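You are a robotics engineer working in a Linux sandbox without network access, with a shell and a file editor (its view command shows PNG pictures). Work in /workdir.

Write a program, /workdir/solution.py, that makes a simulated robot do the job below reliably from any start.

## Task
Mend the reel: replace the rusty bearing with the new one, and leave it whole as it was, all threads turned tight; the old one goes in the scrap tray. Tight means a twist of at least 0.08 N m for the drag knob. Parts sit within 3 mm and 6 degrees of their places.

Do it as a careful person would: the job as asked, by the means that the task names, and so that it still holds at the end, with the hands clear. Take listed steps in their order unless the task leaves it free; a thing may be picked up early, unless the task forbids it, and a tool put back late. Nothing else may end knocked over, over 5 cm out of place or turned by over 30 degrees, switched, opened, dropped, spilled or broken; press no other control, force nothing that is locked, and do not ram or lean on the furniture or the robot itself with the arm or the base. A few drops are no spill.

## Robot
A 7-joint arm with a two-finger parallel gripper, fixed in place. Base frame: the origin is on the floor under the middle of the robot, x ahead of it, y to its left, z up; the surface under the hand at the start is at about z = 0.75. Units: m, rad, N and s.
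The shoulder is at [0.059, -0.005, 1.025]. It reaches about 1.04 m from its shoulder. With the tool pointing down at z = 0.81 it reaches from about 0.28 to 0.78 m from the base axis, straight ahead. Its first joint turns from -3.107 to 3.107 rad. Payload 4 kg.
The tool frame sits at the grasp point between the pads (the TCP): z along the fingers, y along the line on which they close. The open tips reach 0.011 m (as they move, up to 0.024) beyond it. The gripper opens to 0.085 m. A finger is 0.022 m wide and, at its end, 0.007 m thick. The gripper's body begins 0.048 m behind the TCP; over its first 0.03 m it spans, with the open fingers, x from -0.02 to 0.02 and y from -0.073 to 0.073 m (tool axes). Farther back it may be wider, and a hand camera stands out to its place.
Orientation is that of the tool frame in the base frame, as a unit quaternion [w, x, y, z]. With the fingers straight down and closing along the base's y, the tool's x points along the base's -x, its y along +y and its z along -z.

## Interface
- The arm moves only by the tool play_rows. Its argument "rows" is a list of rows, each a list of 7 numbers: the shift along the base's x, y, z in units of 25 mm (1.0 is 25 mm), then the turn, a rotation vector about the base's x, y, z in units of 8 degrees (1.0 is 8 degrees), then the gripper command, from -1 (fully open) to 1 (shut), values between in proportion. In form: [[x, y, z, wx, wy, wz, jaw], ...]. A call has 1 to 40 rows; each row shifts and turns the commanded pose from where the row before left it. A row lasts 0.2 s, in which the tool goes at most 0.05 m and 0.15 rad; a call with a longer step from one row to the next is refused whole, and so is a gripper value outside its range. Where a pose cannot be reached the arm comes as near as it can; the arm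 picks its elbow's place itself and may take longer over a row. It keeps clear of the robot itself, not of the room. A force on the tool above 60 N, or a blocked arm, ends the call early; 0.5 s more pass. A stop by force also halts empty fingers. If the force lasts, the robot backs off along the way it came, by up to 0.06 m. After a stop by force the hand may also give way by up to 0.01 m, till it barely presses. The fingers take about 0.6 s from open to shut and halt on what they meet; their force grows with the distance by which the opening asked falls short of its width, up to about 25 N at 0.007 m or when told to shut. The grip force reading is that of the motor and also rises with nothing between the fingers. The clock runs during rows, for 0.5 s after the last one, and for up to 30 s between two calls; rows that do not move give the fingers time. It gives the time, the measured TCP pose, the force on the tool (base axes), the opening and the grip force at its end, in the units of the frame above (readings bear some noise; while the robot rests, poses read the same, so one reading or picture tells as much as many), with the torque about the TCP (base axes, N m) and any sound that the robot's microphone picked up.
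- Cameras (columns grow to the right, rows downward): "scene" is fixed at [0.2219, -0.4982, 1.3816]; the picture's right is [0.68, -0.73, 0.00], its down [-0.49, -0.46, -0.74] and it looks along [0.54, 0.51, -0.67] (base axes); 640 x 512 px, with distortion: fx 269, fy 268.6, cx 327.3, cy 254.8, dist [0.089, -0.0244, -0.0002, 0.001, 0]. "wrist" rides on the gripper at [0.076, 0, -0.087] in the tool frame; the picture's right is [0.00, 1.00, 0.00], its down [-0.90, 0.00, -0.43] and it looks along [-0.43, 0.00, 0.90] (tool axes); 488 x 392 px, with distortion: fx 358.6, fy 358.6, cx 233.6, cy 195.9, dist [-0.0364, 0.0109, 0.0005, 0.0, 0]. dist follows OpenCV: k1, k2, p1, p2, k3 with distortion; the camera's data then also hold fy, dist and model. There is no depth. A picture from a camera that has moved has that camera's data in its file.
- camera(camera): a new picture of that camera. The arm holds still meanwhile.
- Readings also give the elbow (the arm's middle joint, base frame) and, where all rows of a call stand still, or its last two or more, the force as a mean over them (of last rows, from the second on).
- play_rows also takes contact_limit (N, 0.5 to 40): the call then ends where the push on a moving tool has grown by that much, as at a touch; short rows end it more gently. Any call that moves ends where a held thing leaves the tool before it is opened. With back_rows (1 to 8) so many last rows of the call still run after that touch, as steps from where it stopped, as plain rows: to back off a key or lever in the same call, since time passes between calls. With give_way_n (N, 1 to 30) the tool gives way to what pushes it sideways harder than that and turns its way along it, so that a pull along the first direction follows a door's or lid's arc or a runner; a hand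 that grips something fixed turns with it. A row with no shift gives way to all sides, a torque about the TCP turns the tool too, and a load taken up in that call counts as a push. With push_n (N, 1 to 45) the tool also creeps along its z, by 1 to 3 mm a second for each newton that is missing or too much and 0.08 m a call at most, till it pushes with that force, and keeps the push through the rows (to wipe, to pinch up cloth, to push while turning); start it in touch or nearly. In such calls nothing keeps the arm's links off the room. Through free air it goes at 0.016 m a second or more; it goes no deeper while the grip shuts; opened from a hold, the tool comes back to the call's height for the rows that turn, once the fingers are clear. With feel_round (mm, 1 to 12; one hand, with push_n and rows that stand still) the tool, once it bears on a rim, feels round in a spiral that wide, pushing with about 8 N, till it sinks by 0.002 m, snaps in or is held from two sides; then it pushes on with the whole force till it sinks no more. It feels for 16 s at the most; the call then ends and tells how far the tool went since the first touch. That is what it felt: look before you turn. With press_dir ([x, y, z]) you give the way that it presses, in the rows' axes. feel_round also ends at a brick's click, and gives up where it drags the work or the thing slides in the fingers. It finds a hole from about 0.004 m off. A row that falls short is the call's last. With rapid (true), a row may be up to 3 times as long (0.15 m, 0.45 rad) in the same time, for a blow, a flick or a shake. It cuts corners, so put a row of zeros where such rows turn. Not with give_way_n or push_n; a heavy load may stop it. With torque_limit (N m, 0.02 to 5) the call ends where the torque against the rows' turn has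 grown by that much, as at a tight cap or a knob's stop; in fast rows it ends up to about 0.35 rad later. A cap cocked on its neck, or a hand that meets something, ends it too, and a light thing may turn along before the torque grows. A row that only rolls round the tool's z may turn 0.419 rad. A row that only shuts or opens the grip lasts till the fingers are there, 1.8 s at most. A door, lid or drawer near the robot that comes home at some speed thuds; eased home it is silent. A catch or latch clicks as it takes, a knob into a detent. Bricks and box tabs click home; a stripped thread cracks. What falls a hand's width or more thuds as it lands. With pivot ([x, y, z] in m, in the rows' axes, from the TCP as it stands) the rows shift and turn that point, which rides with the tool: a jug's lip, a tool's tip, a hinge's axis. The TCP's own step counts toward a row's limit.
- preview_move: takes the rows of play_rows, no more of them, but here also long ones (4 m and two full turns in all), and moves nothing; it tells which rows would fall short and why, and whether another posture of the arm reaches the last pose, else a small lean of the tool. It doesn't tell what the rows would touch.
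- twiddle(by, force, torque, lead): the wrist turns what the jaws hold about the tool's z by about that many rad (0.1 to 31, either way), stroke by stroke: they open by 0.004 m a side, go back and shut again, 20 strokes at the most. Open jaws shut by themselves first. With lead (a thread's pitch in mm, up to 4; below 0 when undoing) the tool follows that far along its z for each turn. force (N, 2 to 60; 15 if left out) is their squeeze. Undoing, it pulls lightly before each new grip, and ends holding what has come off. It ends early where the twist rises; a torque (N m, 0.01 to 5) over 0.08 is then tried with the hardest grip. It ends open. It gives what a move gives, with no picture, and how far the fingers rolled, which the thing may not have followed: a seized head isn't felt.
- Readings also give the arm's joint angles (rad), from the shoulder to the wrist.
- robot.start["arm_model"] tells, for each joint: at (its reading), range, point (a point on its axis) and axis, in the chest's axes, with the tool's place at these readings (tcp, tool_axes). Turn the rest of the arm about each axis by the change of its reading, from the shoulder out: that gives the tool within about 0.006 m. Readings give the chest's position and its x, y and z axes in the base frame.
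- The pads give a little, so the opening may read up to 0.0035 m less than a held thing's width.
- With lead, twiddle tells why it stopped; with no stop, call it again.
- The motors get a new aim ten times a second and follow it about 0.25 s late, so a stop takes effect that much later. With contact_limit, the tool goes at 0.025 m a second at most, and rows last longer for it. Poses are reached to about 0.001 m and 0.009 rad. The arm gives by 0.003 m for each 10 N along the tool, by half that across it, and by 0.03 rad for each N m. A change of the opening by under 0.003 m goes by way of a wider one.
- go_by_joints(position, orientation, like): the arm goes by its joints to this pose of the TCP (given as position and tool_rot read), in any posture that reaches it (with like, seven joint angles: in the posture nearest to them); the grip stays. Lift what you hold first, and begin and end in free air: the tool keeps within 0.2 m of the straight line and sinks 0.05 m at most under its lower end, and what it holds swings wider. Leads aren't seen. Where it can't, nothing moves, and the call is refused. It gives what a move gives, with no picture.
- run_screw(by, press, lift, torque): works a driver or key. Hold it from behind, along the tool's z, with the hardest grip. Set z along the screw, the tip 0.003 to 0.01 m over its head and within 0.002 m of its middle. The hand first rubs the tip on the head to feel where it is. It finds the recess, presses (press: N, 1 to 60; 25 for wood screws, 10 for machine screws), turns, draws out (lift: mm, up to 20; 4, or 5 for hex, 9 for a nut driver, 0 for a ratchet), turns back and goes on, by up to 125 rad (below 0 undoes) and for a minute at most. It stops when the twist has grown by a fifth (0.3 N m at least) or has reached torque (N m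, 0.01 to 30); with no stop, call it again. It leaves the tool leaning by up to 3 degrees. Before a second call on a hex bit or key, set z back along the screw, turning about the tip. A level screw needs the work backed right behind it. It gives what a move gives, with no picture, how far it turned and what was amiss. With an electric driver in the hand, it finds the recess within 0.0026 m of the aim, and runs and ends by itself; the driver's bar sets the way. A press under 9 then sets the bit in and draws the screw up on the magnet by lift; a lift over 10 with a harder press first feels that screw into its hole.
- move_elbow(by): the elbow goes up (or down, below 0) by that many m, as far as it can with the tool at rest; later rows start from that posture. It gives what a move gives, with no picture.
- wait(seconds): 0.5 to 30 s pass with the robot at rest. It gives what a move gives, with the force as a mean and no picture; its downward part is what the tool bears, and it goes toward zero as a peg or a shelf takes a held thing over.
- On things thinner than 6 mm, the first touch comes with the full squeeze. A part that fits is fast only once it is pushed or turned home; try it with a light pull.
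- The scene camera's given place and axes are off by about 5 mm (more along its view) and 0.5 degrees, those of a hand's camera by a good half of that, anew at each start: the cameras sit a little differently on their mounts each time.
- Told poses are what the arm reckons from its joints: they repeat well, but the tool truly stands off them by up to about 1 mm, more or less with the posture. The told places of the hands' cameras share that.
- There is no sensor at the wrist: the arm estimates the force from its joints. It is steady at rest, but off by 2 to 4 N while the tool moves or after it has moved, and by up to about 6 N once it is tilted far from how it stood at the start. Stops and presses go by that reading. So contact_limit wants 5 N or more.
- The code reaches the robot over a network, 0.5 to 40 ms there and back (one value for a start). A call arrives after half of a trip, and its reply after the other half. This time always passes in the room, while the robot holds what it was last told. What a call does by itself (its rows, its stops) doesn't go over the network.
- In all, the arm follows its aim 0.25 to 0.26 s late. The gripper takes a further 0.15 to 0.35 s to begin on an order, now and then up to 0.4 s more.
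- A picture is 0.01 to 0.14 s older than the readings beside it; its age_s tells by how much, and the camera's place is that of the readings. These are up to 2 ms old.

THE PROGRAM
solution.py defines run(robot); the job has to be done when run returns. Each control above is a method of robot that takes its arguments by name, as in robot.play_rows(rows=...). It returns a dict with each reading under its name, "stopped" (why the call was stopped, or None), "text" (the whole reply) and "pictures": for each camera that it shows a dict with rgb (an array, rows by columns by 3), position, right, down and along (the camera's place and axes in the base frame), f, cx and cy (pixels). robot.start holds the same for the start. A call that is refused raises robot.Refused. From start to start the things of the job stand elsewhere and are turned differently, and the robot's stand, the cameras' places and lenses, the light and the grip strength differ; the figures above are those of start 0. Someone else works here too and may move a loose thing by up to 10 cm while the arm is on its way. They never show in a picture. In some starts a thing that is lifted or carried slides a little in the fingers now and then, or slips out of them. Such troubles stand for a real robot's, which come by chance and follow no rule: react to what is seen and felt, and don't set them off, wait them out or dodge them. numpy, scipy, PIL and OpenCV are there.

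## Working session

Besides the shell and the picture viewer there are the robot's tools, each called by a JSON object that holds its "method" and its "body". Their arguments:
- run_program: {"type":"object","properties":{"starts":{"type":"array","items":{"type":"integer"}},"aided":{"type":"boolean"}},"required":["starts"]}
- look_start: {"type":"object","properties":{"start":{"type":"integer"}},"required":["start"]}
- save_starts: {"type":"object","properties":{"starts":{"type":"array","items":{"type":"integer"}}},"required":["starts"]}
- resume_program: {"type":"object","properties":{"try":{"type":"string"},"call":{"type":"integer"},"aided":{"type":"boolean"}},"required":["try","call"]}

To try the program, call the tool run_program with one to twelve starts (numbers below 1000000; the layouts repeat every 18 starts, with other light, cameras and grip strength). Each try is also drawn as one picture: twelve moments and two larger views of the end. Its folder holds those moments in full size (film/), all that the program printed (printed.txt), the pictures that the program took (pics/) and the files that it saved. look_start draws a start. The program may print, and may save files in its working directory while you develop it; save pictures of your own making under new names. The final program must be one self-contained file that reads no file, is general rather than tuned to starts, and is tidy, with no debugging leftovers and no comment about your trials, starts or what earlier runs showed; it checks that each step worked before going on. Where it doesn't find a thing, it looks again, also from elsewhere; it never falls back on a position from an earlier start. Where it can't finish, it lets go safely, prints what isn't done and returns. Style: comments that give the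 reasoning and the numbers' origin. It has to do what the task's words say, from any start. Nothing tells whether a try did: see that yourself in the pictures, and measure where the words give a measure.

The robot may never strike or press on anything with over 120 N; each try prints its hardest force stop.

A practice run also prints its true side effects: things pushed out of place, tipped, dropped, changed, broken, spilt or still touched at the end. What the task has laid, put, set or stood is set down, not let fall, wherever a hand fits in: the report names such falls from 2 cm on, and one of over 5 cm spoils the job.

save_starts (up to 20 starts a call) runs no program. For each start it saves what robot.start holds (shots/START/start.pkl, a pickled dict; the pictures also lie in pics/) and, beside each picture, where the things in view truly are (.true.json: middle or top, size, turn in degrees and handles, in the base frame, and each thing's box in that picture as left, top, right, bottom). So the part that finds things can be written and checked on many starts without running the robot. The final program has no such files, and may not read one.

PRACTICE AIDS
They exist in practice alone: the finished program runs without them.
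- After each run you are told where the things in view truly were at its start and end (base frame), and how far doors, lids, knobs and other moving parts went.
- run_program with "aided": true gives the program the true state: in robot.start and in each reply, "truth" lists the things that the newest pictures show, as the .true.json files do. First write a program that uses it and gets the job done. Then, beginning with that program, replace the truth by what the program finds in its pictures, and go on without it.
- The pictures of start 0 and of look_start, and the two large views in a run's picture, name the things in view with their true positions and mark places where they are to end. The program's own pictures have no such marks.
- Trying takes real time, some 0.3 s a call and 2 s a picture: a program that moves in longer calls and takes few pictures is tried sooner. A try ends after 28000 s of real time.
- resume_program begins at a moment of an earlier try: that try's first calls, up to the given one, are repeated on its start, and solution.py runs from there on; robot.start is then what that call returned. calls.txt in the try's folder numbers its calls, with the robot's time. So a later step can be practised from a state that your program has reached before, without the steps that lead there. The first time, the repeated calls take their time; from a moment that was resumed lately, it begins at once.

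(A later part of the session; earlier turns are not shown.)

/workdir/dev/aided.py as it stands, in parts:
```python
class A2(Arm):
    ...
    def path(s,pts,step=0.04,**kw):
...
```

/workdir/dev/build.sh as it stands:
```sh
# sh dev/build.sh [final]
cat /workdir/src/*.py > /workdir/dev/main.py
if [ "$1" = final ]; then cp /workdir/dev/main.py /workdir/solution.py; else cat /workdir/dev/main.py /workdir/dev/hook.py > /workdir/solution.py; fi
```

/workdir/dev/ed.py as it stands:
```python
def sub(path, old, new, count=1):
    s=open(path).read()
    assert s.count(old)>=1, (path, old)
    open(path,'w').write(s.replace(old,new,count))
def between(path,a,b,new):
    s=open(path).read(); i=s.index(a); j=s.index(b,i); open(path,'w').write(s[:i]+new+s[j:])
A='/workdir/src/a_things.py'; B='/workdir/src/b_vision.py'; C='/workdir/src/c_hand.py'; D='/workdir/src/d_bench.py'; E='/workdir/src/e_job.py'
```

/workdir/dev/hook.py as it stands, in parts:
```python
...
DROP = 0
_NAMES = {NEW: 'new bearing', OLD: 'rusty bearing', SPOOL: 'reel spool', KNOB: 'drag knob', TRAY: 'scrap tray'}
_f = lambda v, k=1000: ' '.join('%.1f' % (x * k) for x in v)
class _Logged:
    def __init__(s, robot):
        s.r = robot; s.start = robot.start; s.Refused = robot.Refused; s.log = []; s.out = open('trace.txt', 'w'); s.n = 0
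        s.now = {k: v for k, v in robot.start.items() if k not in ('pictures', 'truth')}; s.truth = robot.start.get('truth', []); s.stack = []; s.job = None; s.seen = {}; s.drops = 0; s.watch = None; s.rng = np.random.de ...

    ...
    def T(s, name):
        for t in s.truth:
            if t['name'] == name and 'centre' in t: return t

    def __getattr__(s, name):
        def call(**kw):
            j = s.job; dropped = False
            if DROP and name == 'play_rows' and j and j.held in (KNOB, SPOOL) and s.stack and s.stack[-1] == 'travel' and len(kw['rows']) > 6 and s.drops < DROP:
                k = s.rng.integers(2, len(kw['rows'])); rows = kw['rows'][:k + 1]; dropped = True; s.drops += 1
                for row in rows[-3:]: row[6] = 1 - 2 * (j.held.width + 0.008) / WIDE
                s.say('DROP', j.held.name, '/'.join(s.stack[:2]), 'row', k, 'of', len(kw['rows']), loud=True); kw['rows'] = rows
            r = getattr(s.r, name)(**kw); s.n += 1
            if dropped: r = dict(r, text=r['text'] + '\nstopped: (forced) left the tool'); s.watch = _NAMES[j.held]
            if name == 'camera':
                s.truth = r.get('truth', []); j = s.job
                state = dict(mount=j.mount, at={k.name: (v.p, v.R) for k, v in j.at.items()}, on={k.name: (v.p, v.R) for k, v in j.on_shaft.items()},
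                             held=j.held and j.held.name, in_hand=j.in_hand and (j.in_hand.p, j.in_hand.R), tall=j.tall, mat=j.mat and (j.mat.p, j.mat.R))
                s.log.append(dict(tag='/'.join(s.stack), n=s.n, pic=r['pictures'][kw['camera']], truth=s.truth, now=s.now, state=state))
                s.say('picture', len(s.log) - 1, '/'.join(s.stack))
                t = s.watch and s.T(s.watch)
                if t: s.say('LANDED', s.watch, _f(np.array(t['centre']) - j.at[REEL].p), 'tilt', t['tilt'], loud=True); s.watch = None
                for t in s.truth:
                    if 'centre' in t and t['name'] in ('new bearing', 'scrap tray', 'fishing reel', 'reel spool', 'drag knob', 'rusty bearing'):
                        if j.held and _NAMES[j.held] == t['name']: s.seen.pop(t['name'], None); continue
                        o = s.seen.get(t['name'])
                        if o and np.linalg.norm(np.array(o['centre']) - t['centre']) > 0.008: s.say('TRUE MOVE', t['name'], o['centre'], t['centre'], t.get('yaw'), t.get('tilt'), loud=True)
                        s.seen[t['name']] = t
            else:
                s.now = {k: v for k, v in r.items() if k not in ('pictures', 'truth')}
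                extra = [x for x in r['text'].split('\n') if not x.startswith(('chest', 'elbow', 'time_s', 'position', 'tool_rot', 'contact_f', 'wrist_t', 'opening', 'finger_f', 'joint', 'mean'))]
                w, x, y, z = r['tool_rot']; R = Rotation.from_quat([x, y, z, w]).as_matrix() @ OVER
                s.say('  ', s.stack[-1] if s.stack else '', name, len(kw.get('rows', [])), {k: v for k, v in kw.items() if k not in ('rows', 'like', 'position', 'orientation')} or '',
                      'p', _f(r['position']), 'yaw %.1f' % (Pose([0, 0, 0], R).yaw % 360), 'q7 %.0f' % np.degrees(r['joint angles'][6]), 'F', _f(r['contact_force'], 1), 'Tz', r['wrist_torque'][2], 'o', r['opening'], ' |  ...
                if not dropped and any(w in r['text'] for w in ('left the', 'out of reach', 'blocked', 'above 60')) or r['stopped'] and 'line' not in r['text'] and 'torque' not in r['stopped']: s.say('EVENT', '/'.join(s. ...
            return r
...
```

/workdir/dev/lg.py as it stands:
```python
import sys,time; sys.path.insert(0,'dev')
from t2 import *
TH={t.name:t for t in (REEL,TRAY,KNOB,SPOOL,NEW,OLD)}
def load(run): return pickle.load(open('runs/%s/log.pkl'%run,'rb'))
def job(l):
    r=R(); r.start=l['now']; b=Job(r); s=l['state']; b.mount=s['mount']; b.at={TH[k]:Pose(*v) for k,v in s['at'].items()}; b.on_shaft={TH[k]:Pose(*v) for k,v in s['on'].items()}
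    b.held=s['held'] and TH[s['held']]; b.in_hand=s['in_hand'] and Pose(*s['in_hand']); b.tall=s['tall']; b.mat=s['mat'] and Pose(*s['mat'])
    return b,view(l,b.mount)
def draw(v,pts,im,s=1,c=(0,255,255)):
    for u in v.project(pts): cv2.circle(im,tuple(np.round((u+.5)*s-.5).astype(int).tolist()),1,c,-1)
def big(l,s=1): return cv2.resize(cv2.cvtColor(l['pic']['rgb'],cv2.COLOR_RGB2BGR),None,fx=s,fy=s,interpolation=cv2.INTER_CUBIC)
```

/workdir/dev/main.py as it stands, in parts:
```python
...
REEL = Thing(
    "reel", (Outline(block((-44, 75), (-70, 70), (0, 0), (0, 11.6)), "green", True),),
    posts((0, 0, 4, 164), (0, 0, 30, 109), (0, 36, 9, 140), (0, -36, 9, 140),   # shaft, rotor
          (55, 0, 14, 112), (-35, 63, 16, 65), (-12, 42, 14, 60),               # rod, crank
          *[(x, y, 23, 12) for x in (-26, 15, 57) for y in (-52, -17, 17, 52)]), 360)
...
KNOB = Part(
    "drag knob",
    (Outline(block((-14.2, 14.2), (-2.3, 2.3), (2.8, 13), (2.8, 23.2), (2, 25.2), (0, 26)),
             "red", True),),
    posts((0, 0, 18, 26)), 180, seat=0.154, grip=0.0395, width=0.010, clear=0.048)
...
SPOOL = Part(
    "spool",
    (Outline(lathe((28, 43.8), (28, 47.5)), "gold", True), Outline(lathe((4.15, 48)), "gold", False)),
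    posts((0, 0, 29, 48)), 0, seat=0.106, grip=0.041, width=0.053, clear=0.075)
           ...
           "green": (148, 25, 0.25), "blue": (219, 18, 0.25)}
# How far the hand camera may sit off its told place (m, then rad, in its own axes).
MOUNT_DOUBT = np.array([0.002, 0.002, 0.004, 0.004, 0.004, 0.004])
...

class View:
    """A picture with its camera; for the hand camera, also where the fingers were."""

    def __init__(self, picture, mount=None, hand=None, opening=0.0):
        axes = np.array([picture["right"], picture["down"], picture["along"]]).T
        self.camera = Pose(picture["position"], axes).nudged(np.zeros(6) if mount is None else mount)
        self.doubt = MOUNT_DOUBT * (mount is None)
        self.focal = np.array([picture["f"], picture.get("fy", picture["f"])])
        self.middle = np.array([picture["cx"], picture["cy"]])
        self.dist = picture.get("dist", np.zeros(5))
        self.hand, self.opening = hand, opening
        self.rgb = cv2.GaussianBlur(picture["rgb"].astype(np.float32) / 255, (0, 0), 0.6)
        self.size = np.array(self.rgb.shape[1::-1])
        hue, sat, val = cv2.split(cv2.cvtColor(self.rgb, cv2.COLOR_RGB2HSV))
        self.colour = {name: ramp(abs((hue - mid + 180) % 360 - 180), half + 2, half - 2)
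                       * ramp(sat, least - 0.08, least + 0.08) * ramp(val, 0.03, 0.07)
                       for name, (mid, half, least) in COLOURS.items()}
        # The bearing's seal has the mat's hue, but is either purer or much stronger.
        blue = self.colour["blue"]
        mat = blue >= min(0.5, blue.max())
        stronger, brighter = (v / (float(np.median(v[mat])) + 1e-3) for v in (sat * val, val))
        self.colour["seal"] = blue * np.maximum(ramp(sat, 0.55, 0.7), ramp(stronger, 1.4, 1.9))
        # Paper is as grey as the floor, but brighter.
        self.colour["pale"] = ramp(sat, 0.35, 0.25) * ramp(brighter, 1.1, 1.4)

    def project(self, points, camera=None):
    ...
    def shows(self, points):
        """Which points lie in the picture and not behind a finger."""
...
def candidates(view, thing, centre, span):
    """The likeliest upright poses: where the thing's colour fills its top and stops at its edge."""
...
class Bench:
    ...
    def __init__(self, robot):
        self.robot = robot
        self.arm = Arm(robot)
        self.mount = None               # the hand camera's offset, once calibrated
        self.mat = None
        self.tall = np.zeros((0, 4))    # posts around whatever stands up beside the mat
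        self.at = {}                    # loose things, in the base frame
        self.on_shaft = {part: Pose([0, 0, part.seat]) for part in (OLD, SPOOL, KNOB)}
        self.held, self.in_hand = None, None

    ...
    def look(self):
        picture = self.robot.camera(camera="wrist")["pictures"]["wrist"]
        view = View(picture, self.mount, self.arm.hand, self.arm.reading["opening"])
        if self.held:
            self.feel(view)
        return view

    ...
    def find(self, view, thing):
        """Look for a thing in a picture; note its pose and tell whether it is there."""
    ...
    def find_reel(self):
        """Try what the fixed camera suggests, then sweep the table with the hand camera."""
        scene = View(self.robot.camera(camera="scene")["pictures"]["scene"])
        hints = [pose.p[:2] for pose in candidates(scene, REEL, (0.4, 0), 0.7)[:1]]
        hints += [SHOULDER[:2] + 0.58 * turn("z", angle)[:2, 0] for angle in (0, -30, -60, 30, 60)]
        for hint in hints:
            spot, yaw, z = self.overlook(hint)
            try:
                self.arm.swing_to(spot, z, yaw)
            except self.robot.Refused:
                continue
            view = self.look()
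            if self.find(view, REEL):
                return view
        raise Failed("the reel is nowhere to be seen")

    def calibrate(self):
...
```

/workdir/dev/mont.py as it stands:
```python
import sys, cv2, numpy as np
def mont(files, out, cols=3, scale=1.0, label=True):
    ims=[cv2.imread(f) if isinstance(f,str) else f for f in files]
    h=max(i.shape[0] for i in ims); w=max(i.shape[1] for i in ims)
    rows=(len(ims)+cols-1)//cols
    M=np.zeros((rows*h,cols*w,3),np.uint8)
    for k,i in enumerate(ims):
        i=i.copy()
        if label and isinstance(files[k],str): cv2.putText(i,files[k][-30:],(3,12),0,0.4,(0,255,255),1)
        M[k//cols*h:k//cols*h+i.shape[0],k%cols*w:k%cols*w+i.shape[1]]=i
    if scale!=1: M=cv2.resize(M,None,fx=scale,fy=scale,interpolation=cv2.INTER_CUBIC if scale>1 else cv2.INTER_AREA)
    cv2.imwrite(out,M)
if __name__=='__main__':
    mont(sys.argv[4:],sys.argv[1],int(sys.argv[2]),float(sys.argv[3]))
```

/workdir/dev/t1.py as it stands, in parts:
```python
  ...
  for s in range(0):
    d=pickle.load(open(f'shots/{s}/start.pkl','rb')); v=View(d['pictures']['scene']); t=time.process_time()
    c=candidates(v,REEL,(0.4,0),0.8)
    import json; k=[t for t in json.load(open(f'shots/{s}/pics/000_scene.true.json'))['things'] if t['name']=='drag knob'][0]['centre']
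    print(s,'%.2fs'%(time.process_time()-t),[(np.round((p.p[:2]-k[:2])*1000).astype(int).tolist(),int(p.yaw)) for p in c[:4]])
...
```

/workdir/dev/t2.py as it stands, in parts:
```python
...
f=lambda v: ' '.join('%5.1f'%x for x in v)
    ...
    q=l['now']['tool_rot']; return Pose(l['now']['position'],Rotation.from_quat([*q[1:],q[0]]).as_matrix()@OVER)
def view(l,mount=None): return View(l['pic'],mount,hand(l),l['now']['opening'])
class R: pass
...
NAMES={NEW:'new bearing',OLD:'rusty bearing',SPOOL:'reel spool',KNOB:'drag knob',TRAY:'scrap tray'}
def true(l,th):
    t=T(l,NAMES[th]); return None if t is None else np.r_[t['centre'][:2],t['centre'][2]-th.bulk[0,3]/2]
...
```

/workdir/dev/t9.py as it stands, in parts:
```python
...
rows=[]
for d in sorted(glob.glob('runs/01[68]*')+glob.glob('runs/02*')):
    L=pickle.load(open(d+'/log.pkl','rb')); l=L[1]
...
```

{"method": "save_starts", "body": {"starts": [2060,2061,2062,2063,2064,2065,2066,2067,2068,2069,2070,2071,2072,2073,2074,2075,2076,2077,2078,2079]}}

```text
shots/2060: start.pkl, pics/000_scene.true.json, pics/000_wrist.true.json
shots/2061: start.pkl, pics/000_scene.true.json, pics/000_wrist.true.json
shots/2062: start.pkl, pics/000_scene.true.json, pics/000_wrist.true.json
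shots/2063: start.pkl, pics/000_scene.true.json, pics/000_wrist.true.json
shots/2064: start.pkl, pics/000_scene.true.json, pics/000_wrist.true.json
shots/2065: start.pkl, pics/000_scene.true.json, pics/000_wrist.true.json
shots/2066: start.pkl, pics/000_scene.true.json, pics/000_wrist.true.json
shots/2067: start.pkl, pics/000_scene.true.json, pics/000_wrist.true.json
shots/2068: start.pkl, pics/000_scene.true.json, pics/000_wrist.true.json
shots/2069: start.pkl, pics/000_scene.true.json, pics/000_wrist.true.json
shots/2070: start.pkl, pics/000_scene.true.json, pics/000_wrist.true.json
shots/2071: start.pkl, pics/000_scene.true.json, pics/000_wrist.true.json
shots/2072: start.pkl, pics/000_scene.true.json, pics/000_wrist.true.json
shots/2073: start.pkl, pics/000_scene.true.json, pics/000_wrist.true.json
shots/2074: start.pkl, pics/000_scene.true.json, pics/000_wrist.true.json
shots/2075: start.pkl, pics/000_scene.true.json, pics/000_wrist.true.json
shots/2076: start.pkl, pics/000_scene.true.json, pics/000_wrist.true.json
shots/2077: start.pkl, pics/000_scene.true.json, pics/000_wrist.true.json
shots/2078: start.pkl, pics/000_scene.true.json, pics/000_wrist.true.json
shots/2079: start.pkl, pics/000_scene.true.json, pics/000_wrist.true.json
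```

{"method": "save_starts", "body": {"starts": [2080,2081,2082,2083,2084,2085,2086,2087,2088,2089,2090,2091,2092,2093,2094,2095,2096,2097,2098,2099]}}

```text
shots/2080: start.pkl, pics/000_scene.true.json, pics/000_wrist.true.json
shots/2081: start.pkl, pics/000_scene.true.json, pics/000_wrist.true.json
shots/2082: start.pkl, pics/000_scene.true.json, pics/000_wrist.true.json
shots/2083: start.pkl, pics/000_scene.true.json, pics/000_wrist.true.json
shots/2084: start.pkl, pics/000_scene.true.json, pics/000_wrist.true.json
shots/2085: start.pkl, pics/000_scene.true.json, pics/000_wrist.true.json
shots/2086: start.pkl, pics/000_scene.true.json, pics/000_wrist.true.json
shots/2087: start.pkl, pics/000_scene.true.json, pics/000_wrist.true.json
shots/2088: start.pkl, pics/000_scene.true.json, pics/000_wrist.true.json
shots/2089: start.pkl, pics/000_scene.true.json, pics/000_wrist.true.json
shots/2090: start.pkl, pics/000_scene.true.json, pics/000_wrist.true.json
shots/2091: start.pkl, pics/000_scene.true.json, pics/000_wrist.true.json
shots/2092: start.pkl, pics/000_scene.true.json, pics/000_wrist.true.json
shots/2093: start.pkl, pics/000_scene.true.json, pics/000_wrist.true.json
shots/2094: start.pkl, pics/000_scene.true.json, pics/000_wrist.true.json
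shots/2095: start.pkl, pics/000_scene.true.json, pics/000_wrist.true.json
shots/2096: start.pkl, pics/000_scene.true.json, pics/000_wrist.true.json
shots/2097: start.pkl, pics/000_scene.true.json, pics/000_wrist.true.json
shots/2098: start.pkl, pics/000_scene.true.json, pics/000_wrist.true.json
shots/2099: start.pkl, pics/000_scene.true.json, pics/000_wrist.true.json
```

{"method": "save_starts", "body": {"starts": [2100,2101,2102,2103,2104,2105,2106,2107,2108,2109,2110,2111,2112,2113,2114,2115,2116,2117,2118,2119]}}

```text
shots/2100: start.pkl, pics/000_scene.true.json, pics/000_wrist.true.json
shots/2101: start.pkl, pics/000_scene.true.json, pics/000_wrist.true.json
shots/2102: start.pkl, pics/000_scene.true.json, pics/000_wrist.true.json
shots/2103: start.pkl, pics/000_scene.true.json, pics/000_wrist.true.json
shots/2104: start.pkl, pics/000_scene.true.json, pics/000_wrist.true.json
shots/2105: start.pkl, pics/000_scene.true.json, pics/000_wrist.true.json
shots/2106: start.pkl, pics/000_scene.true.json, pics/000_wrist.true.json
shots/2107: start.pkl, pics/000_scene.true.json, pics/000_wrist.true.json
shots/2108: start.pkl, pics/000_scene.true.json, pics/000_wrist.true.json
shots/2109: start.pkl, pics/000_scene.true.json, pics/000_wrist.true.json
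shots/2110: start.pkl, pics/000_scene.true.json, pics/000_wrist.true.json
shots/2111: start.pkl, pics/000_scene.true.json, pics/000_wrist.true.json
shots/2112: start.pkl, pics/000_scene.true.json, pics/000_wrist.true.json
shots/2113: start.pkl, pics/000_scene.true.json, pics/000_wrist.true.json
shots/2114: start.pkl, pics/000_scene.true.json, pics/000_wrist.true.json
shots/2115: start.pkl, pics/000_scene.true.json, pics/000_wrist.true.json
shots/2116: start.pkl, pics/000_scene.true.json, pics/000_wrist.true.json
shots/2117: start.pkl, pics/000_scene.true.json, pics/000_wrist.true.json
shots/2118: start.pkl, pics/000_scene.true.json, pics/000_wrist.true.json
shots/2119: start.pkl, pics/000_scene.true.json, pics/000_wrist.true.json
```

{"method": "save_starts", "body": {"starts": [2120,2121,2122,2123,2124,2125,2126,2127,2128,2129,2130,2131,2132,2133,2134,2135,2136,2137,2138,2139]}}

```text
shots/2120: start.pkl, pics/000_scene.true.json, pics/000_wrist.true.json
shots/2121: start.pkl, pics/000_scene.true.json, pics/000_wrist.true.json
shots/2122: start.pkl, pics/000_scene.true.json, pics/000_wrist.true.json
shots/2123: start.pkl, pics/000_scene.true.json, pics/000_wrist.true.json
shots/2124: start.pkl, pics/000_scene.true.json, pics/000_wrist.true.json
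shots/2125: start.pkl, pics/000_scene.true.json, pics/000_wrist.true.json
shots/2126: start.pkl, pics/000_scene.true.json, pics/000_wrist.true.json
shots/2127: start.pkl, pics/000_scene.true.json, pics/000_wrist.true.json
shots/2128: start.pkl, pics/000_scene.true.json, pics/000_wrist.true.json
shots/2129: start.pkl, pics/000_scene.true.json, pics/000_wrist.true.json
shots/2130: start.pkl, pics/000_scene.true.json, pics/000_wrist.true.json
shots/2131: start.pkl, pics/000_scene.true.json, pics/000_wrist.true.json
shots/2132: start.pkl, pics/000_scene.true.json, pics/000_wrist.true.json
shots/2133: start.pkl, pics/000_scene.true.json, pics/000_wrist.true.json
shots/2134: start.pkl, pics/000_scene.true.json, pics/000_wrist.true.json
shots/2135: start.pkl, pics/000_scene.true.json, pics/000_wrist.true.json
shots/2136: start.pkl, pics/000_scene.true.json, pics/000_wrist.true.json
shots/2137: start.pkl, pics/000_scene.true.json, pics/000_wrist.true.json
shots/2138: start.pkl, pics/000_scene.true.json, pics/000_wrist.true.json
shots/2139: start.pkl, pics/000_scene.true.json, pics/000_wrist.true.json
```

```bash
cd /workdir && cat > dev/t10.py <<'EOF'
import sys,glob; sys.path.insert(0,'dev')
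import cv2,numpy as np
from mont import mont
ims=[]
for p in sys.argv[4:]:
    im=cv2.imread(p+'/pics/000_%s.png'%sys.argv[1]); cv2.putText(im,p.split('/')[-1][-4:],(3,60),0,2.2,(0,255,255),5); ims.append(im)
mont(ims,'dev/m1.png',int(sys.argv[2]),float(sys.argv[3]))
EOF
python3 dev/t10.py wrist 14 .25 shots/20[2-9]? shots/21??
```

```text
(no output)
```

View /workdir/dev/m1.png

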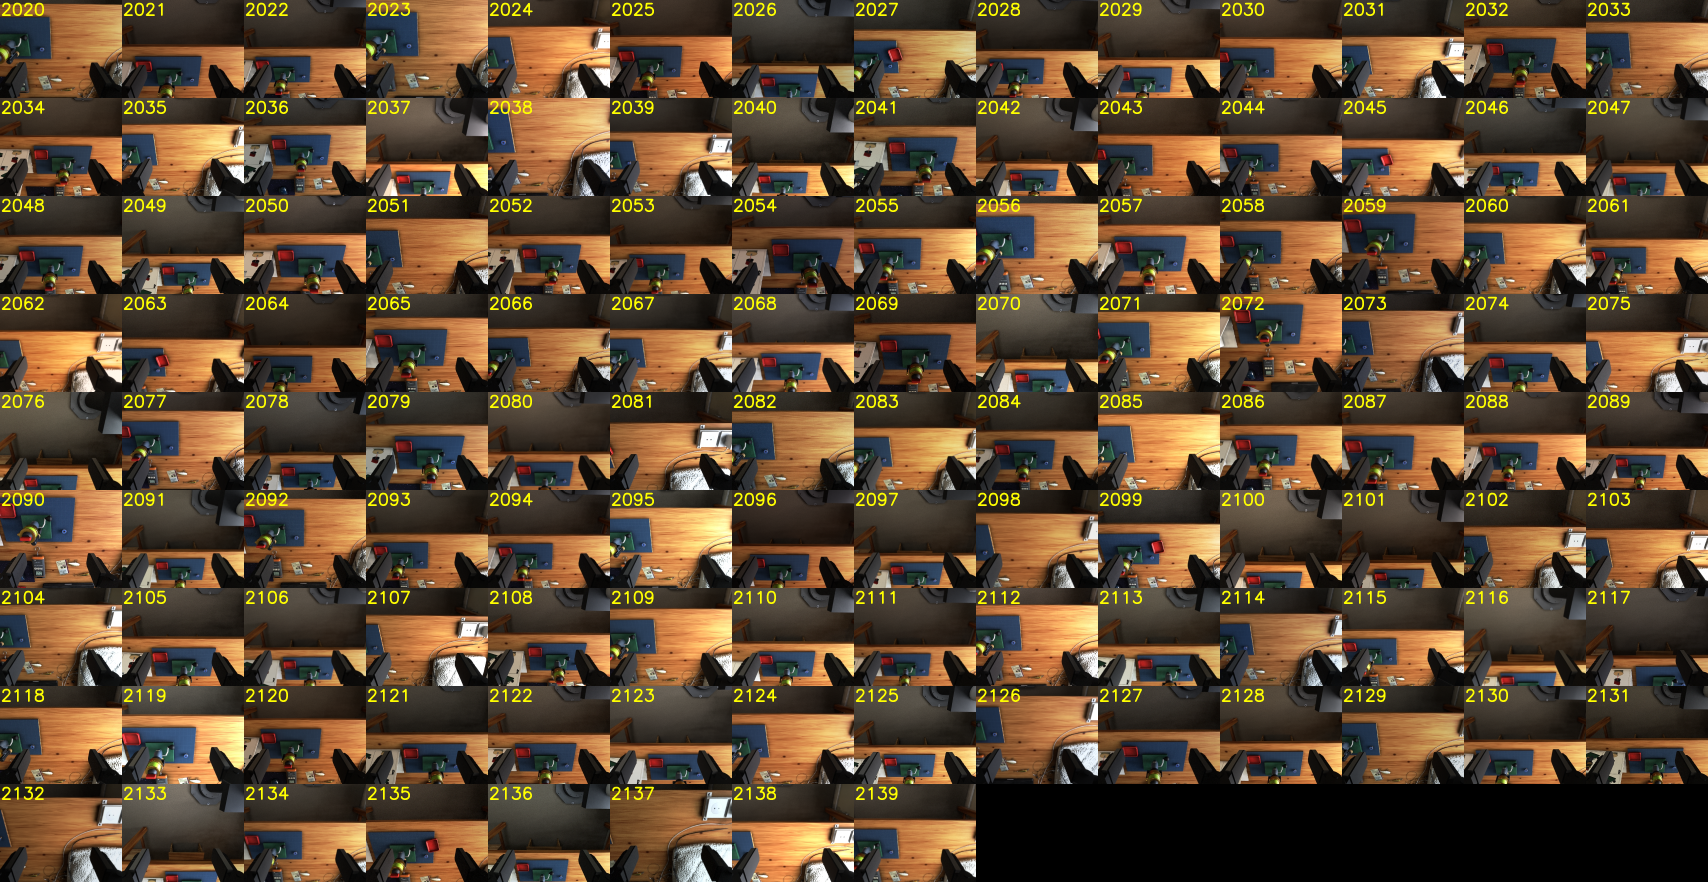

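```bash
cd /workdir && cat > dev/t11.py <<'EOF'
import numpy as np,cv2
C=np.load('dev/cols.npy'); u=np.log(C[...,[0,2]]/C[...,[1]])
names='base mat wood flange tray fing'.split(); med=np.nanmedian(u,0); print(dict(zip(names,med.round(2).tolist())))
print('135:',(u[-5]-med).round(2).tolist())
for ref in ([1],[2],[1,2],[0,1,2]):
    g=(u-med)[:,ref].mean(1); C2=C.copy(); C2[...,[0,2]]*=np.exp(-g)[:,None]
    H=cv2.cvtColor(np.float32(C2),cv2.COLOR_RGB2HSV); H[:,4,0]=(H[:,4,0]+180)%360-180
    print([names[r] for r in ref])
    for k in range(5): print('   ',names[k],'hue %.0f..%.0f (135: %.0f) sat %.2f..%.2f (135: %.2f)'%(np.nanmin(H[:,k,0]),np.nanmax(H[:,k,0]),H[-5,k,0],np.nanmin(H[:,k,1]),np.nanmax(H[:,k,1]),H[-5,k,1]))
EOF
python3 dev/t11.py
```

```text
{'base': [-0.6100000143051147, -0.30000001192092896], 'mat': [-0.36000001430511475, 0.3499999940395355], 'wood': [0.49000000953674316, -0.6200000047683716], 'flange': [0.44999998807907104, -0.9900000095367432], 'tray': [1.590000033378601, -0.10000000149011612], 'fing': [0.11999999731779099, -0.11999999731779099]}
135: [[-0.47999998927116394, 0.25], [-0.46000000834465027, 0.20999999344348907], [-0.36000001430511475, 0.2199999988079071], [-0.3799999952316284, 0.2800000011920929], [-0.3799999952316284, 0.28999999165534973], [-0.699999988079071, 0.3700000047683716]]
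['mat']
    base hue 143..152 (135: 152) sat 0.43..0.49 (135: 0.47)
    mat hue 215..215 (135: 215) sat 0.51..0.51 (135: 0.51)
    wood hue 22..27 (135: 22) sat 0.62..0.70 (135: 0.69)
    flange hue 19..35 (135: 28) sat 0.57..0.80 (135: 0.76)
    tray hue 0..2 (135: 0) sat 0.76..0.84 (135: 0.81)
['wood']
    base hue 132..153 (135: 153) sat 0.41..0.52 (135: 0.52)
    mat hue 206..217 (135: 211) sat 0.43..0.55 (135: 0.55)
    wood hue 26..26 (135: 26) sat 0.67..0.67 (135: 0.67)
    flange hue 21..35 (135: 32) sat 0.63..0.80 (135: 0.74)
    tray hue 1..3 (135: 1) sat 0.76..0.84 (135: 0.80)
['mat', 'wood']
    base hue 139..153 (135: 153) sat 0.42..0.50 (135: 0.50)
    mat hue 211..216 (135: 213) sat 0.47..0.53 (135: 0.53)
    wood hue 24..26 (135: 24) sat 0.64..0.68 (135: 0.68)
    flange hue 20..35 (135: 30) sat 0.60..0.80 (135: 0.75)
    tray hue 0..2 (135: 0) sat 0.76..0.83 (135: 0.81)
['base', 'mat', 'wood']
    base hue 141..151 (135: 151) sat 0.43..0.49 (135: 0.49)
    mat hue 212..217 (135: 213) sat 0.49..0.53 (135: 0.51)
    wood hue 23..27 (135: 23) sat 0.63..0.69 (135: 0.69)
    flange hue 20..35 (135: 29) sat 0.59..0.80 (135: 0.76)
    tray hue 0..2 (135: 1) sat 0.76..0.84 (135: 0.81)
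```

```bash
cd /workdir && cat > /tmp/e1.py <<'EOF'
import sys; sys.path.insert(0,'/workdir/dev')
from ed import *
sub(B,'''# How far the hand camera may sit off''','''# Mat and wood in a balanced picture: the logs of red and of blue over green.
BACKDROP = np.array([(-0.36, 0.35), (0.49, -0.62)])
# How far the hand camera may sit off''')
sub(B,'''class View:
    """A picture with its camera; for the hand camera, also where the fingers were."""

    def __init__(self, picture, mount=None, hand=None, opening=0.0):
''','''def white_balance(rgb):
    """The channel gains that give most pixels the colours of the mat and of the wood."""
    pixels = cv2.blur(rgb.astype(np.float32), (3, 3)).reshape(-1, 3)
    pixels = pixels[(pixels.min(1) > 8) & (pixels.max(1) < 240)]
    chroma = np.log(pixels[:, [0, 2]] / pixels[:, [1]])
    bins = np.linspace(-0.61, 0.61, 62)
    votes = np.prod([cv2.GaussianBlur(np.histogram2d(*(chroma - known).T, bins)[0], (0, 0), 2.5)
                     for known in BACKDROP], axis=0)
    red, blue = bins[list(np.unravel_index(votes.argmax(), votes.shape))] + 0.01
    return np.exp([-red, 0, -blue], dtype=np.float32)


class View:
    """A picture with its camera; for the hand camera, also where the fingers were."""

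    def __init__(self, picture, gains=None, mount=None, hand=None, opening=0.0):
''')
sub(B,'''        self.rgb = cv2.GaussianBlur(picture["rgb"].astype(np.float32) / 255, (0, 0), 0.6)
''','''        self.gains = white_balance(picture["rgb"]) if gains is None else gains
        self.rgb = cv2.GaussianBlur(picture["rgb"] * self.gains / 255, (0, 0), 0.6)
''')
sub(D,'''        self.mount = None               # the hand camera's offset, once calibrated
''','''        self.gains, self.mount = None, None     # the hand camera's colour and offset, once known
''')
sub(D,'View(picture, self.mount,','View(picture, self.gains, self.mount,')
sub(D,'''            if self.find(view, REEL):
                return view
''','''            if self.find(view, REEL):
                self.gains = view.gains
                return view
''')
sub('/workdir/dev/t2.py',"def view(l,mount=None): return View(l['pic'],mount,","def view(l,mount=None): return View(l['pic'],l.get('gains'),mount,")
sub('/workdir/dev/lg.py',"def load(run): return pickle.load(open('runs/%s/log.pkl'%run,'rb'))","""def load(run):
    L=pickle.load(open('runs/%s/log.pkl'%run,'rb')); g=white_balance(L[1]['pic']['rgb'])
    for l in L:
        if l['pic']['rgb'].shape[1]<600: l.setdefault('gains',g)
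    return L""")
sub('/workdir/dev/hook.py',"now=s.now, state=state))","now=s.now, state=state, gains=j.gains))")
EOF
python3 /tmp/e1.py && sh dev/build.sh && cat > dev/t12.py <<'EOF'
import sys,glob; sys.path.insert(0,'dev')
from lg import *
C=np.load('dev/cols.npy'); u=np.log(C[...,[0,2]]/C[...,[1]]); g0=(u-np.nanmedian(u,0))[:,[1,2]].mean(1)
for i,d in enumerate(sorted(glob.glob('runs/01[68]*')+glob.glob('runs/02[01]*'))):
    L=load(d[5:]); l=L[1]; b,v=job(l); b.mount=None; v=view(l); k=np.array(T(l,'drag knob')['centre'])
    ok=b.find(v,REEL); s=View(L[0]['pic']); c=candidates(s,REEL,(0.4,0),0.7)[:1]
    print(d[5:].replace('start',''),'cast',(-np.log(v.gains[[0,2]])).round(2),'ref',g0[i].round(2),'reel',ok and f((b.at[REEL].p-k)[:2]*1000),'| scene',(-np.log(s.gains[[0,2]])).round(2),c and f((c[0].p-k)[:2]*1000))
bad=0
for d in sorted(glob.glob('shots/2???')):
    st=pickle.load(open(d+'/start.pkl','rb')); s=View(st['pictures']['scene']); c=candidates(s,REEL,(0.4,0),0.7)[:1]
    import json; t=json.load(open(d+'/pics/000_scene.true.json')); t=t if isinstance(t,list) else t.get('things',t)
    k=[x for x in t if x['name'] in('drag knob','reel spool','fishing reel') and 'centre' in x]
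    e=np.linalg.norm(c[0].p[:2]-k[0]['centre'][:2]) if c and k else -1
    g=-np.log(s.gains[[0,2]])
    if not 0<e<.06 or abs(g).max()>.2: print(d,g.round(2),round(e,3))
EOF
python3 dev/t12.py
```

```text
016_1 cast [ 0.06 -0.02] ref [ 0.06 -0.04] reel  -5.4   0.4 | scene [-0.04  0.02]   3.2   0.9
016_11 cast [-0.02  0.04] ref [-0.02  0.05] reel   0.3  -0.0 | scene [ 0.04 -0.  ]  -1.4   9.1
016_2 cast [-0.02  0.06] ref [-0.01  0.03] reel   1.5  -1.1 | scene [-0.06  0.08] -11.4   9.1
016_3 cast [-0.02 -0.  ] ref [-0.03 -0.02] reel   1.2   1.8 | scene [-0.02 -0.02]   2.3  13.6
016_4 cast [ 0.04 -0.04] ref [ 0.04 -0.04] reel   1.1   3.2 | scene [-0.   -0.02] -10.5   0.9
016_5 cast [-0.   -0.04] ref [ 0.01 -0.04] reel  -6.4  -1.4 | scene [-0.02 -0.06]  10.5 -11.8
016_6 cast [ 0.06 -0.02] ref [ 0.06 -0.01] reel  -3.4   0.5 | scene [-0.08  0.04]  -3.2  -0.0
016_7 cast [ 0.02 -0.04] ref [ 0.01 -0.04] reel  -0.1  -2.8 | scene [-0.   -0.02] -10.5  15.5
016_8 cast [-0.02  0.04] ref [-0.01  0.09] reel  -6.6  -3.9 | scene [-0.    0.02]  -9.5  20.0
016_9 cast [-0. -0.] ref [-0.02  0.01] reel   1.6  -2.4 | scene [-0.04 -0.  ]  24.1  -3.6
018_100 cast [-0.06  0.06] ref [-0.07  0.12] reel  -9.6   1.1 | scene [-0.08  0.08]  -8.6  14.5
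018_101 cast [-0.04  0.04] ref [-0.03  0.04] reel  -0.0   1.1 | scene [-0.    0.04]  -1.4  -3.6
018_102 cast [-0.04  0.02] ref [-0.04  0.  ] reel  -0.2   1.7 | scene [-0.02 -0.04]  -2.3  20.0
018_103 cast [-0.02  0.02] ref [-0.02  0.  ] reel  -0.8  -2.1 | scene [-0. -0.]   4.1   0.9
018_104 cast [ 0.02 -0.02] ref [ 0.01 -0.03] reel   2.0  -0.7 | scene [0.02 0.02]  -2.3   1.8
018_105 cast [0.02 0.02] ref [0.01 0.03] reel   1.1  -4.9 | scene [-0.08  0.04]   4.1   2.7
018_106 cast [-0.08  0.06] ref [-0.09  0.06] reel   0.4  -2.4 | scene [-0.08  0.06]   2.3  -4.5
018_107 cast [-0.02  0.02] ref [-0.02  0.02] reel  -2.7   2.5 | scene [-0.04  0.06]  -2.3   8.2
018_108 cast [-0.1   0.06] ref [-0.1   0.05] reel   3.4   0.8 | scene [-0. -0.]   4.1   9.1
018_109 cast [-0.02  0.02] ref [ 0.01 -0.01] reel  -1.1   1.4 | scene [ 0.02 -0.  ]   9.5  -5.5
018_110 cast [-0.04  0.06] ref [-0.04  0.04] reel  -1.2  -0.6 | scene [-0.04  0.02]  -5.0   2.7
018_111 cast [ 0.06 -0.06] ref [ 0.06 -0.1 ] reel  -3.1  -1.1 | scene [ 0.04 -0.1 ]   2.3   0.9
020_100 cast [-0.06  0.06] ref [-0.07  0.12] reel  -9.8   1.5 | scene [-0.08  0.08]  -8.6  14.5
020_112 cast [ 0.02 -0.02] ref [ 0.04 -0.02] reel  -3.7  -2.3 | scene [-0.   -0.02] -10.5  -5.5
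020_113 cast [ 0.02 -0.  ] ref [0.02 0.  ] reel   3.6  -5.1 | scene [-0.02  0.02]  -2.3   7.3
020_114 cast [-0.   -0.02] ref [ 0.   -0.02] reel  -0.3  -4.1 | scene [ 0.02 -0.04]  -3.2  -0.0
020_115 cast [-0.04  0.02] ref [-0.03  0.02] reel  -1.2   1.8 | scene [-0.02 -0.  ]   2.3   2.7
020_116 cast [-0.04  0.02] ref [-0.02  0.03] reel  -4.8  -1.8 | scene [-0. -0.]   3.2  -5.5
020_117 cast [ 0.02 -0.04] ref [ 0.03 -0.04] reel  -1.9   0.5 | scene [ 0.02 -0.02]  -1.4  -3.6
020_118 cast [-0.06  0.06] ref [-0.05  0.02] reel  -3.9   1.0 | scene [-0.04  0.02]  10.5 -10.9
020_119 cast [-0.   -0.04] ref [ 0.02 -0.04] reel  -2.0  -1.6 | scene [-0.02 -0.06]  -1.4   2.7
020_120 cast [-0.    0.02] ref [0.   0.01] reel  -4.4   0.4 | scene [-0.1  0.1]  -2.3   0.9
020_121 cast [-0.02 -0.  ] ref [-0.01 -0.02] reel   1.4  -2.8 | scene [ 0.02 -0.04]  -2.3   7.3
020_122 cast [ 0.04 -0.02] ref [ 0.05 -0.03] reel  -2.5   1.2 | scene [0.04 0.02]   4.1   1.8
021_130 cast [-0. -0.] ref [0.01 0.01] reel   0.9   1.2 | scene [-0. -0.]  15.0   0.9
021_131 cast [ 0.02 -0.04] ref [ 0.02 -0.06] reel   0.1  -4.1 | scene [0.02 0.04]  -2.3   0.9
021_132 cast [ 0.08 -0.04] ref [ 0.09 -0.05] reel  -2.8  -3.3 | scene [-0.   -0.02]   3.2  -0.0
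021_133 cast [-0.06  0.04] ref [-0.06  0.04] reel   0.8  -4.1 | scene [-0.06  0.04]  15.0   2.7
021_134 cast [-0. -0.] ref [-0.01 -0.02] reel  -2.6  -3.2 | scene [-0.02  0.02]  -3.2  20.0
021_135 cast [-0.4   0.22] ref [-0.41  0.21] reel  -2.8   0.9 | scene [ 0.06 -0.02]  -1.4   2.7
021_136 cast [ 0.08 -0.04] ref [ 0.08 -0.04] reel  -0.8  -4.8 | scene [0.02 0.02] -15.0  20.9
021_137 cast [ 0.02 -0.06] ref [ 0.04 -0.05] reel  -2.8  -2.1 | scene [ 0.08 -0.12]  -7.7  -3.6
021_138 cast [ 0.04 -0.  ] ref [ 0.04 -0.02] reel   0.1   3.2 | scene [-0.12  0.08]   4.1   0.9
021_139 cast [-0.    0.04] ref [-0.01  0.03] reel  -1.6  -0.8 | scene [-0.04  0.04]  16.8 -11.8
```

```bash
cd /workdir && grep -H -A3 "left the" runs/01[68]*/trace.txt runs/020*/trace.txt | grep -v "forced" | cut -c1-260 | head -40
```

```text
runs/016_start5/trace.txt: 69 154.4    touch_down play_rows 12 {'contact_limit': 6} p 604.2 -219.4 834.8 yaw 180.3 q7 15 F 2.6 2.1 -0.4 Tz -0.11 o 0.0 stopped in row 3: the held thing left the tool; the commanded pose is now the measured one
runs/016_start5/trace.txt: 69 154.4 EVENT move:drag/park/touch_down 604.2 -219.4 834.8 ['stopped in row 3: the held thing left the tool; the commanded pose is now the measured one']
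runs/016_start5/trace.txt- 69 154.4 RAISED Slipped  move:drag/park/touch_down
runs/016_start5/trace.txt- 70 156.5    move:drag wait 0 {'seconds': 1.5} p 604.2 -219.5 834.6 yaw 180.3 q7 15 F 1.9 2.4 0.7 Tz -0.08 o 0.0 
runs/016_start5/trace.txt- 71 157.8    move:drag play_rows 2  p 604.1 -219.5 834.6 yaw 180.3 q7 15 F 1.8 1.9 0.9 Tz -0.06 o 0.0483 
--
runs/016_start5/trace.txt:133 262.1    travel play_rows 11  p 550.8 -270.9 982.6 yaw 269.6 q7 109 F 1.1 0.6 -1.3 Tz 0.0 o 0.0 stopped in row 7: the held thing left the tool; the commanded pose is now the measured one
runs/016_start5/trace.txt:133 262.1 EVENT move:spool/refit/approach:reel/travel 550.8 -270.9 982.6 ['stopped in row 7: the held thing left the tool; the commanded pose is now the measured one']
runs/016_start5/trace.txt-133 262.1 RAISED Slipped  move:spool/refit/approach:reel/travel
runs/016_start5/trace.txt-134 264.2    move:spool wait 0 {'seconds': 1.5} p 551.4 -269.7 982.8 yaw 269.7 q7 109 F 1.7 0.5 -0.1 Tz 0.06 o 0.0 
runs/016_start5/trace.txt-135 265.9    move:spool play_rows 2  p 551.5 -269.7 982.8 yaw 269.7 q7 109 F 1.4 0.2 0.7 Tz 0.05 o 0.0752 
--
runs/020_start112/trace.txt: 80 174.7    fetch:spool play_rows 14 {'contact_limit': 10} p 524.8 -371.6 948.3 yaw 269.5 q7 99 F 0.3 -1.0 2.2 Tz 0.05 o 0.0 stopped in row 11: the held thing left the tool; the commanded pose is now the measured one
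runs/020_start112/trace.txt: 80 174.7 EVENT move:spool/fetch:spool 524.8 -371.6 948.3 ['stopped in row 11: the held thing left the tool; the commanded pose is now the measured one']
runs/020_start112/trace.txt- 80 174.7 RAISED Slipped  move:spool/fetch:spool
runs/020_start112/trace.txt- 81 176.7    move:spool wait 0 {'seconds': 1.5} p 524.8 -371.8 948.4 yaw 269.5 q7 99 F 0.3 -0.8 1.9 Tz 0.04 o 0.0 
runs/020_start112/trace.txt- 82 178.1    move:spool play_rows 1  p 524.8 -371.8 948.4 yaw 269.5 q7 99 F 0.6 -0.7 1.8 Tz 0.03 o 0.0747 
```

```bash
cd /workdir
cat > dev/t13.py <<'EOF'
import sys,glob; sys.path.insert(0,'dev')
from lg import *
ims=[]; S=[]
for d in sorted(glob.glob('runs/021*')):
    L=load(d[5:]); n=0
    for i,l in enumerate(L):
        if i==0: continue
        for th in (KNOB,SPOOL):
            t=T(l,NAMES[th])
            if t and t['tilt']>15 and t['centre'][2]>.7 and l['state']['held']!=th.name:
                b,v=job(l); c=np.array([t['centre']])
                if not v.shows(c)[0]: continue
                S.append((d[5:],i,th.name,t))
                n+=1
                if n>7: continue
                u=v.project(c)[0]; r=max(30,int(.05*358/np.linalg.norm(c-v.camera.p))); im=cv2.getRectSubPix(big(l),(2*r,2*r),tuple(u.tolist())); im=cv2.resize(im,(240,240),interpolation=cv2.INTER_CUBIC)
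                im=np.uint8(255*(im/255.)**.7); cv2.putText(im,'%s %d t%.0f'%(d[-3:],i,t['tilt']),(3,15),0,.5,(0,255,255)); ims.append(im)
    print(d,n,[ (s[3]['centre'],s[3]['yaw'],s[3]['tilt']) for s in S if s[0]==d[5:]][-1:])
mont(ims,'dev/m1.png',7,1)
EOF
python3 dev/t13.py
```

```text
runs/021_start130 0 []
runs/021_start131 34 [([0.553, -0.253, 0.771], -55.0, 122)]
runs/021_start132 8 [([0.414, -0.554, 0.761], 41.0, 122)]
runs/021_start133 15 [([0.422, -0.283, 0.784], 77.0, 180)]
runs/021_start134 9 [([0.476, -0.386, 0.771], 55.0, 122)]
runs/021_start135 0 []
runs/021_start136 0 []
runs/021_start137 8 [([0.613, -0.235, 0.773], 51.0, 180)]
runs/021_start138 1 [([0.795, -0.109, 0.761], 36.0, 122)]
runs/021_start139 0 []
```

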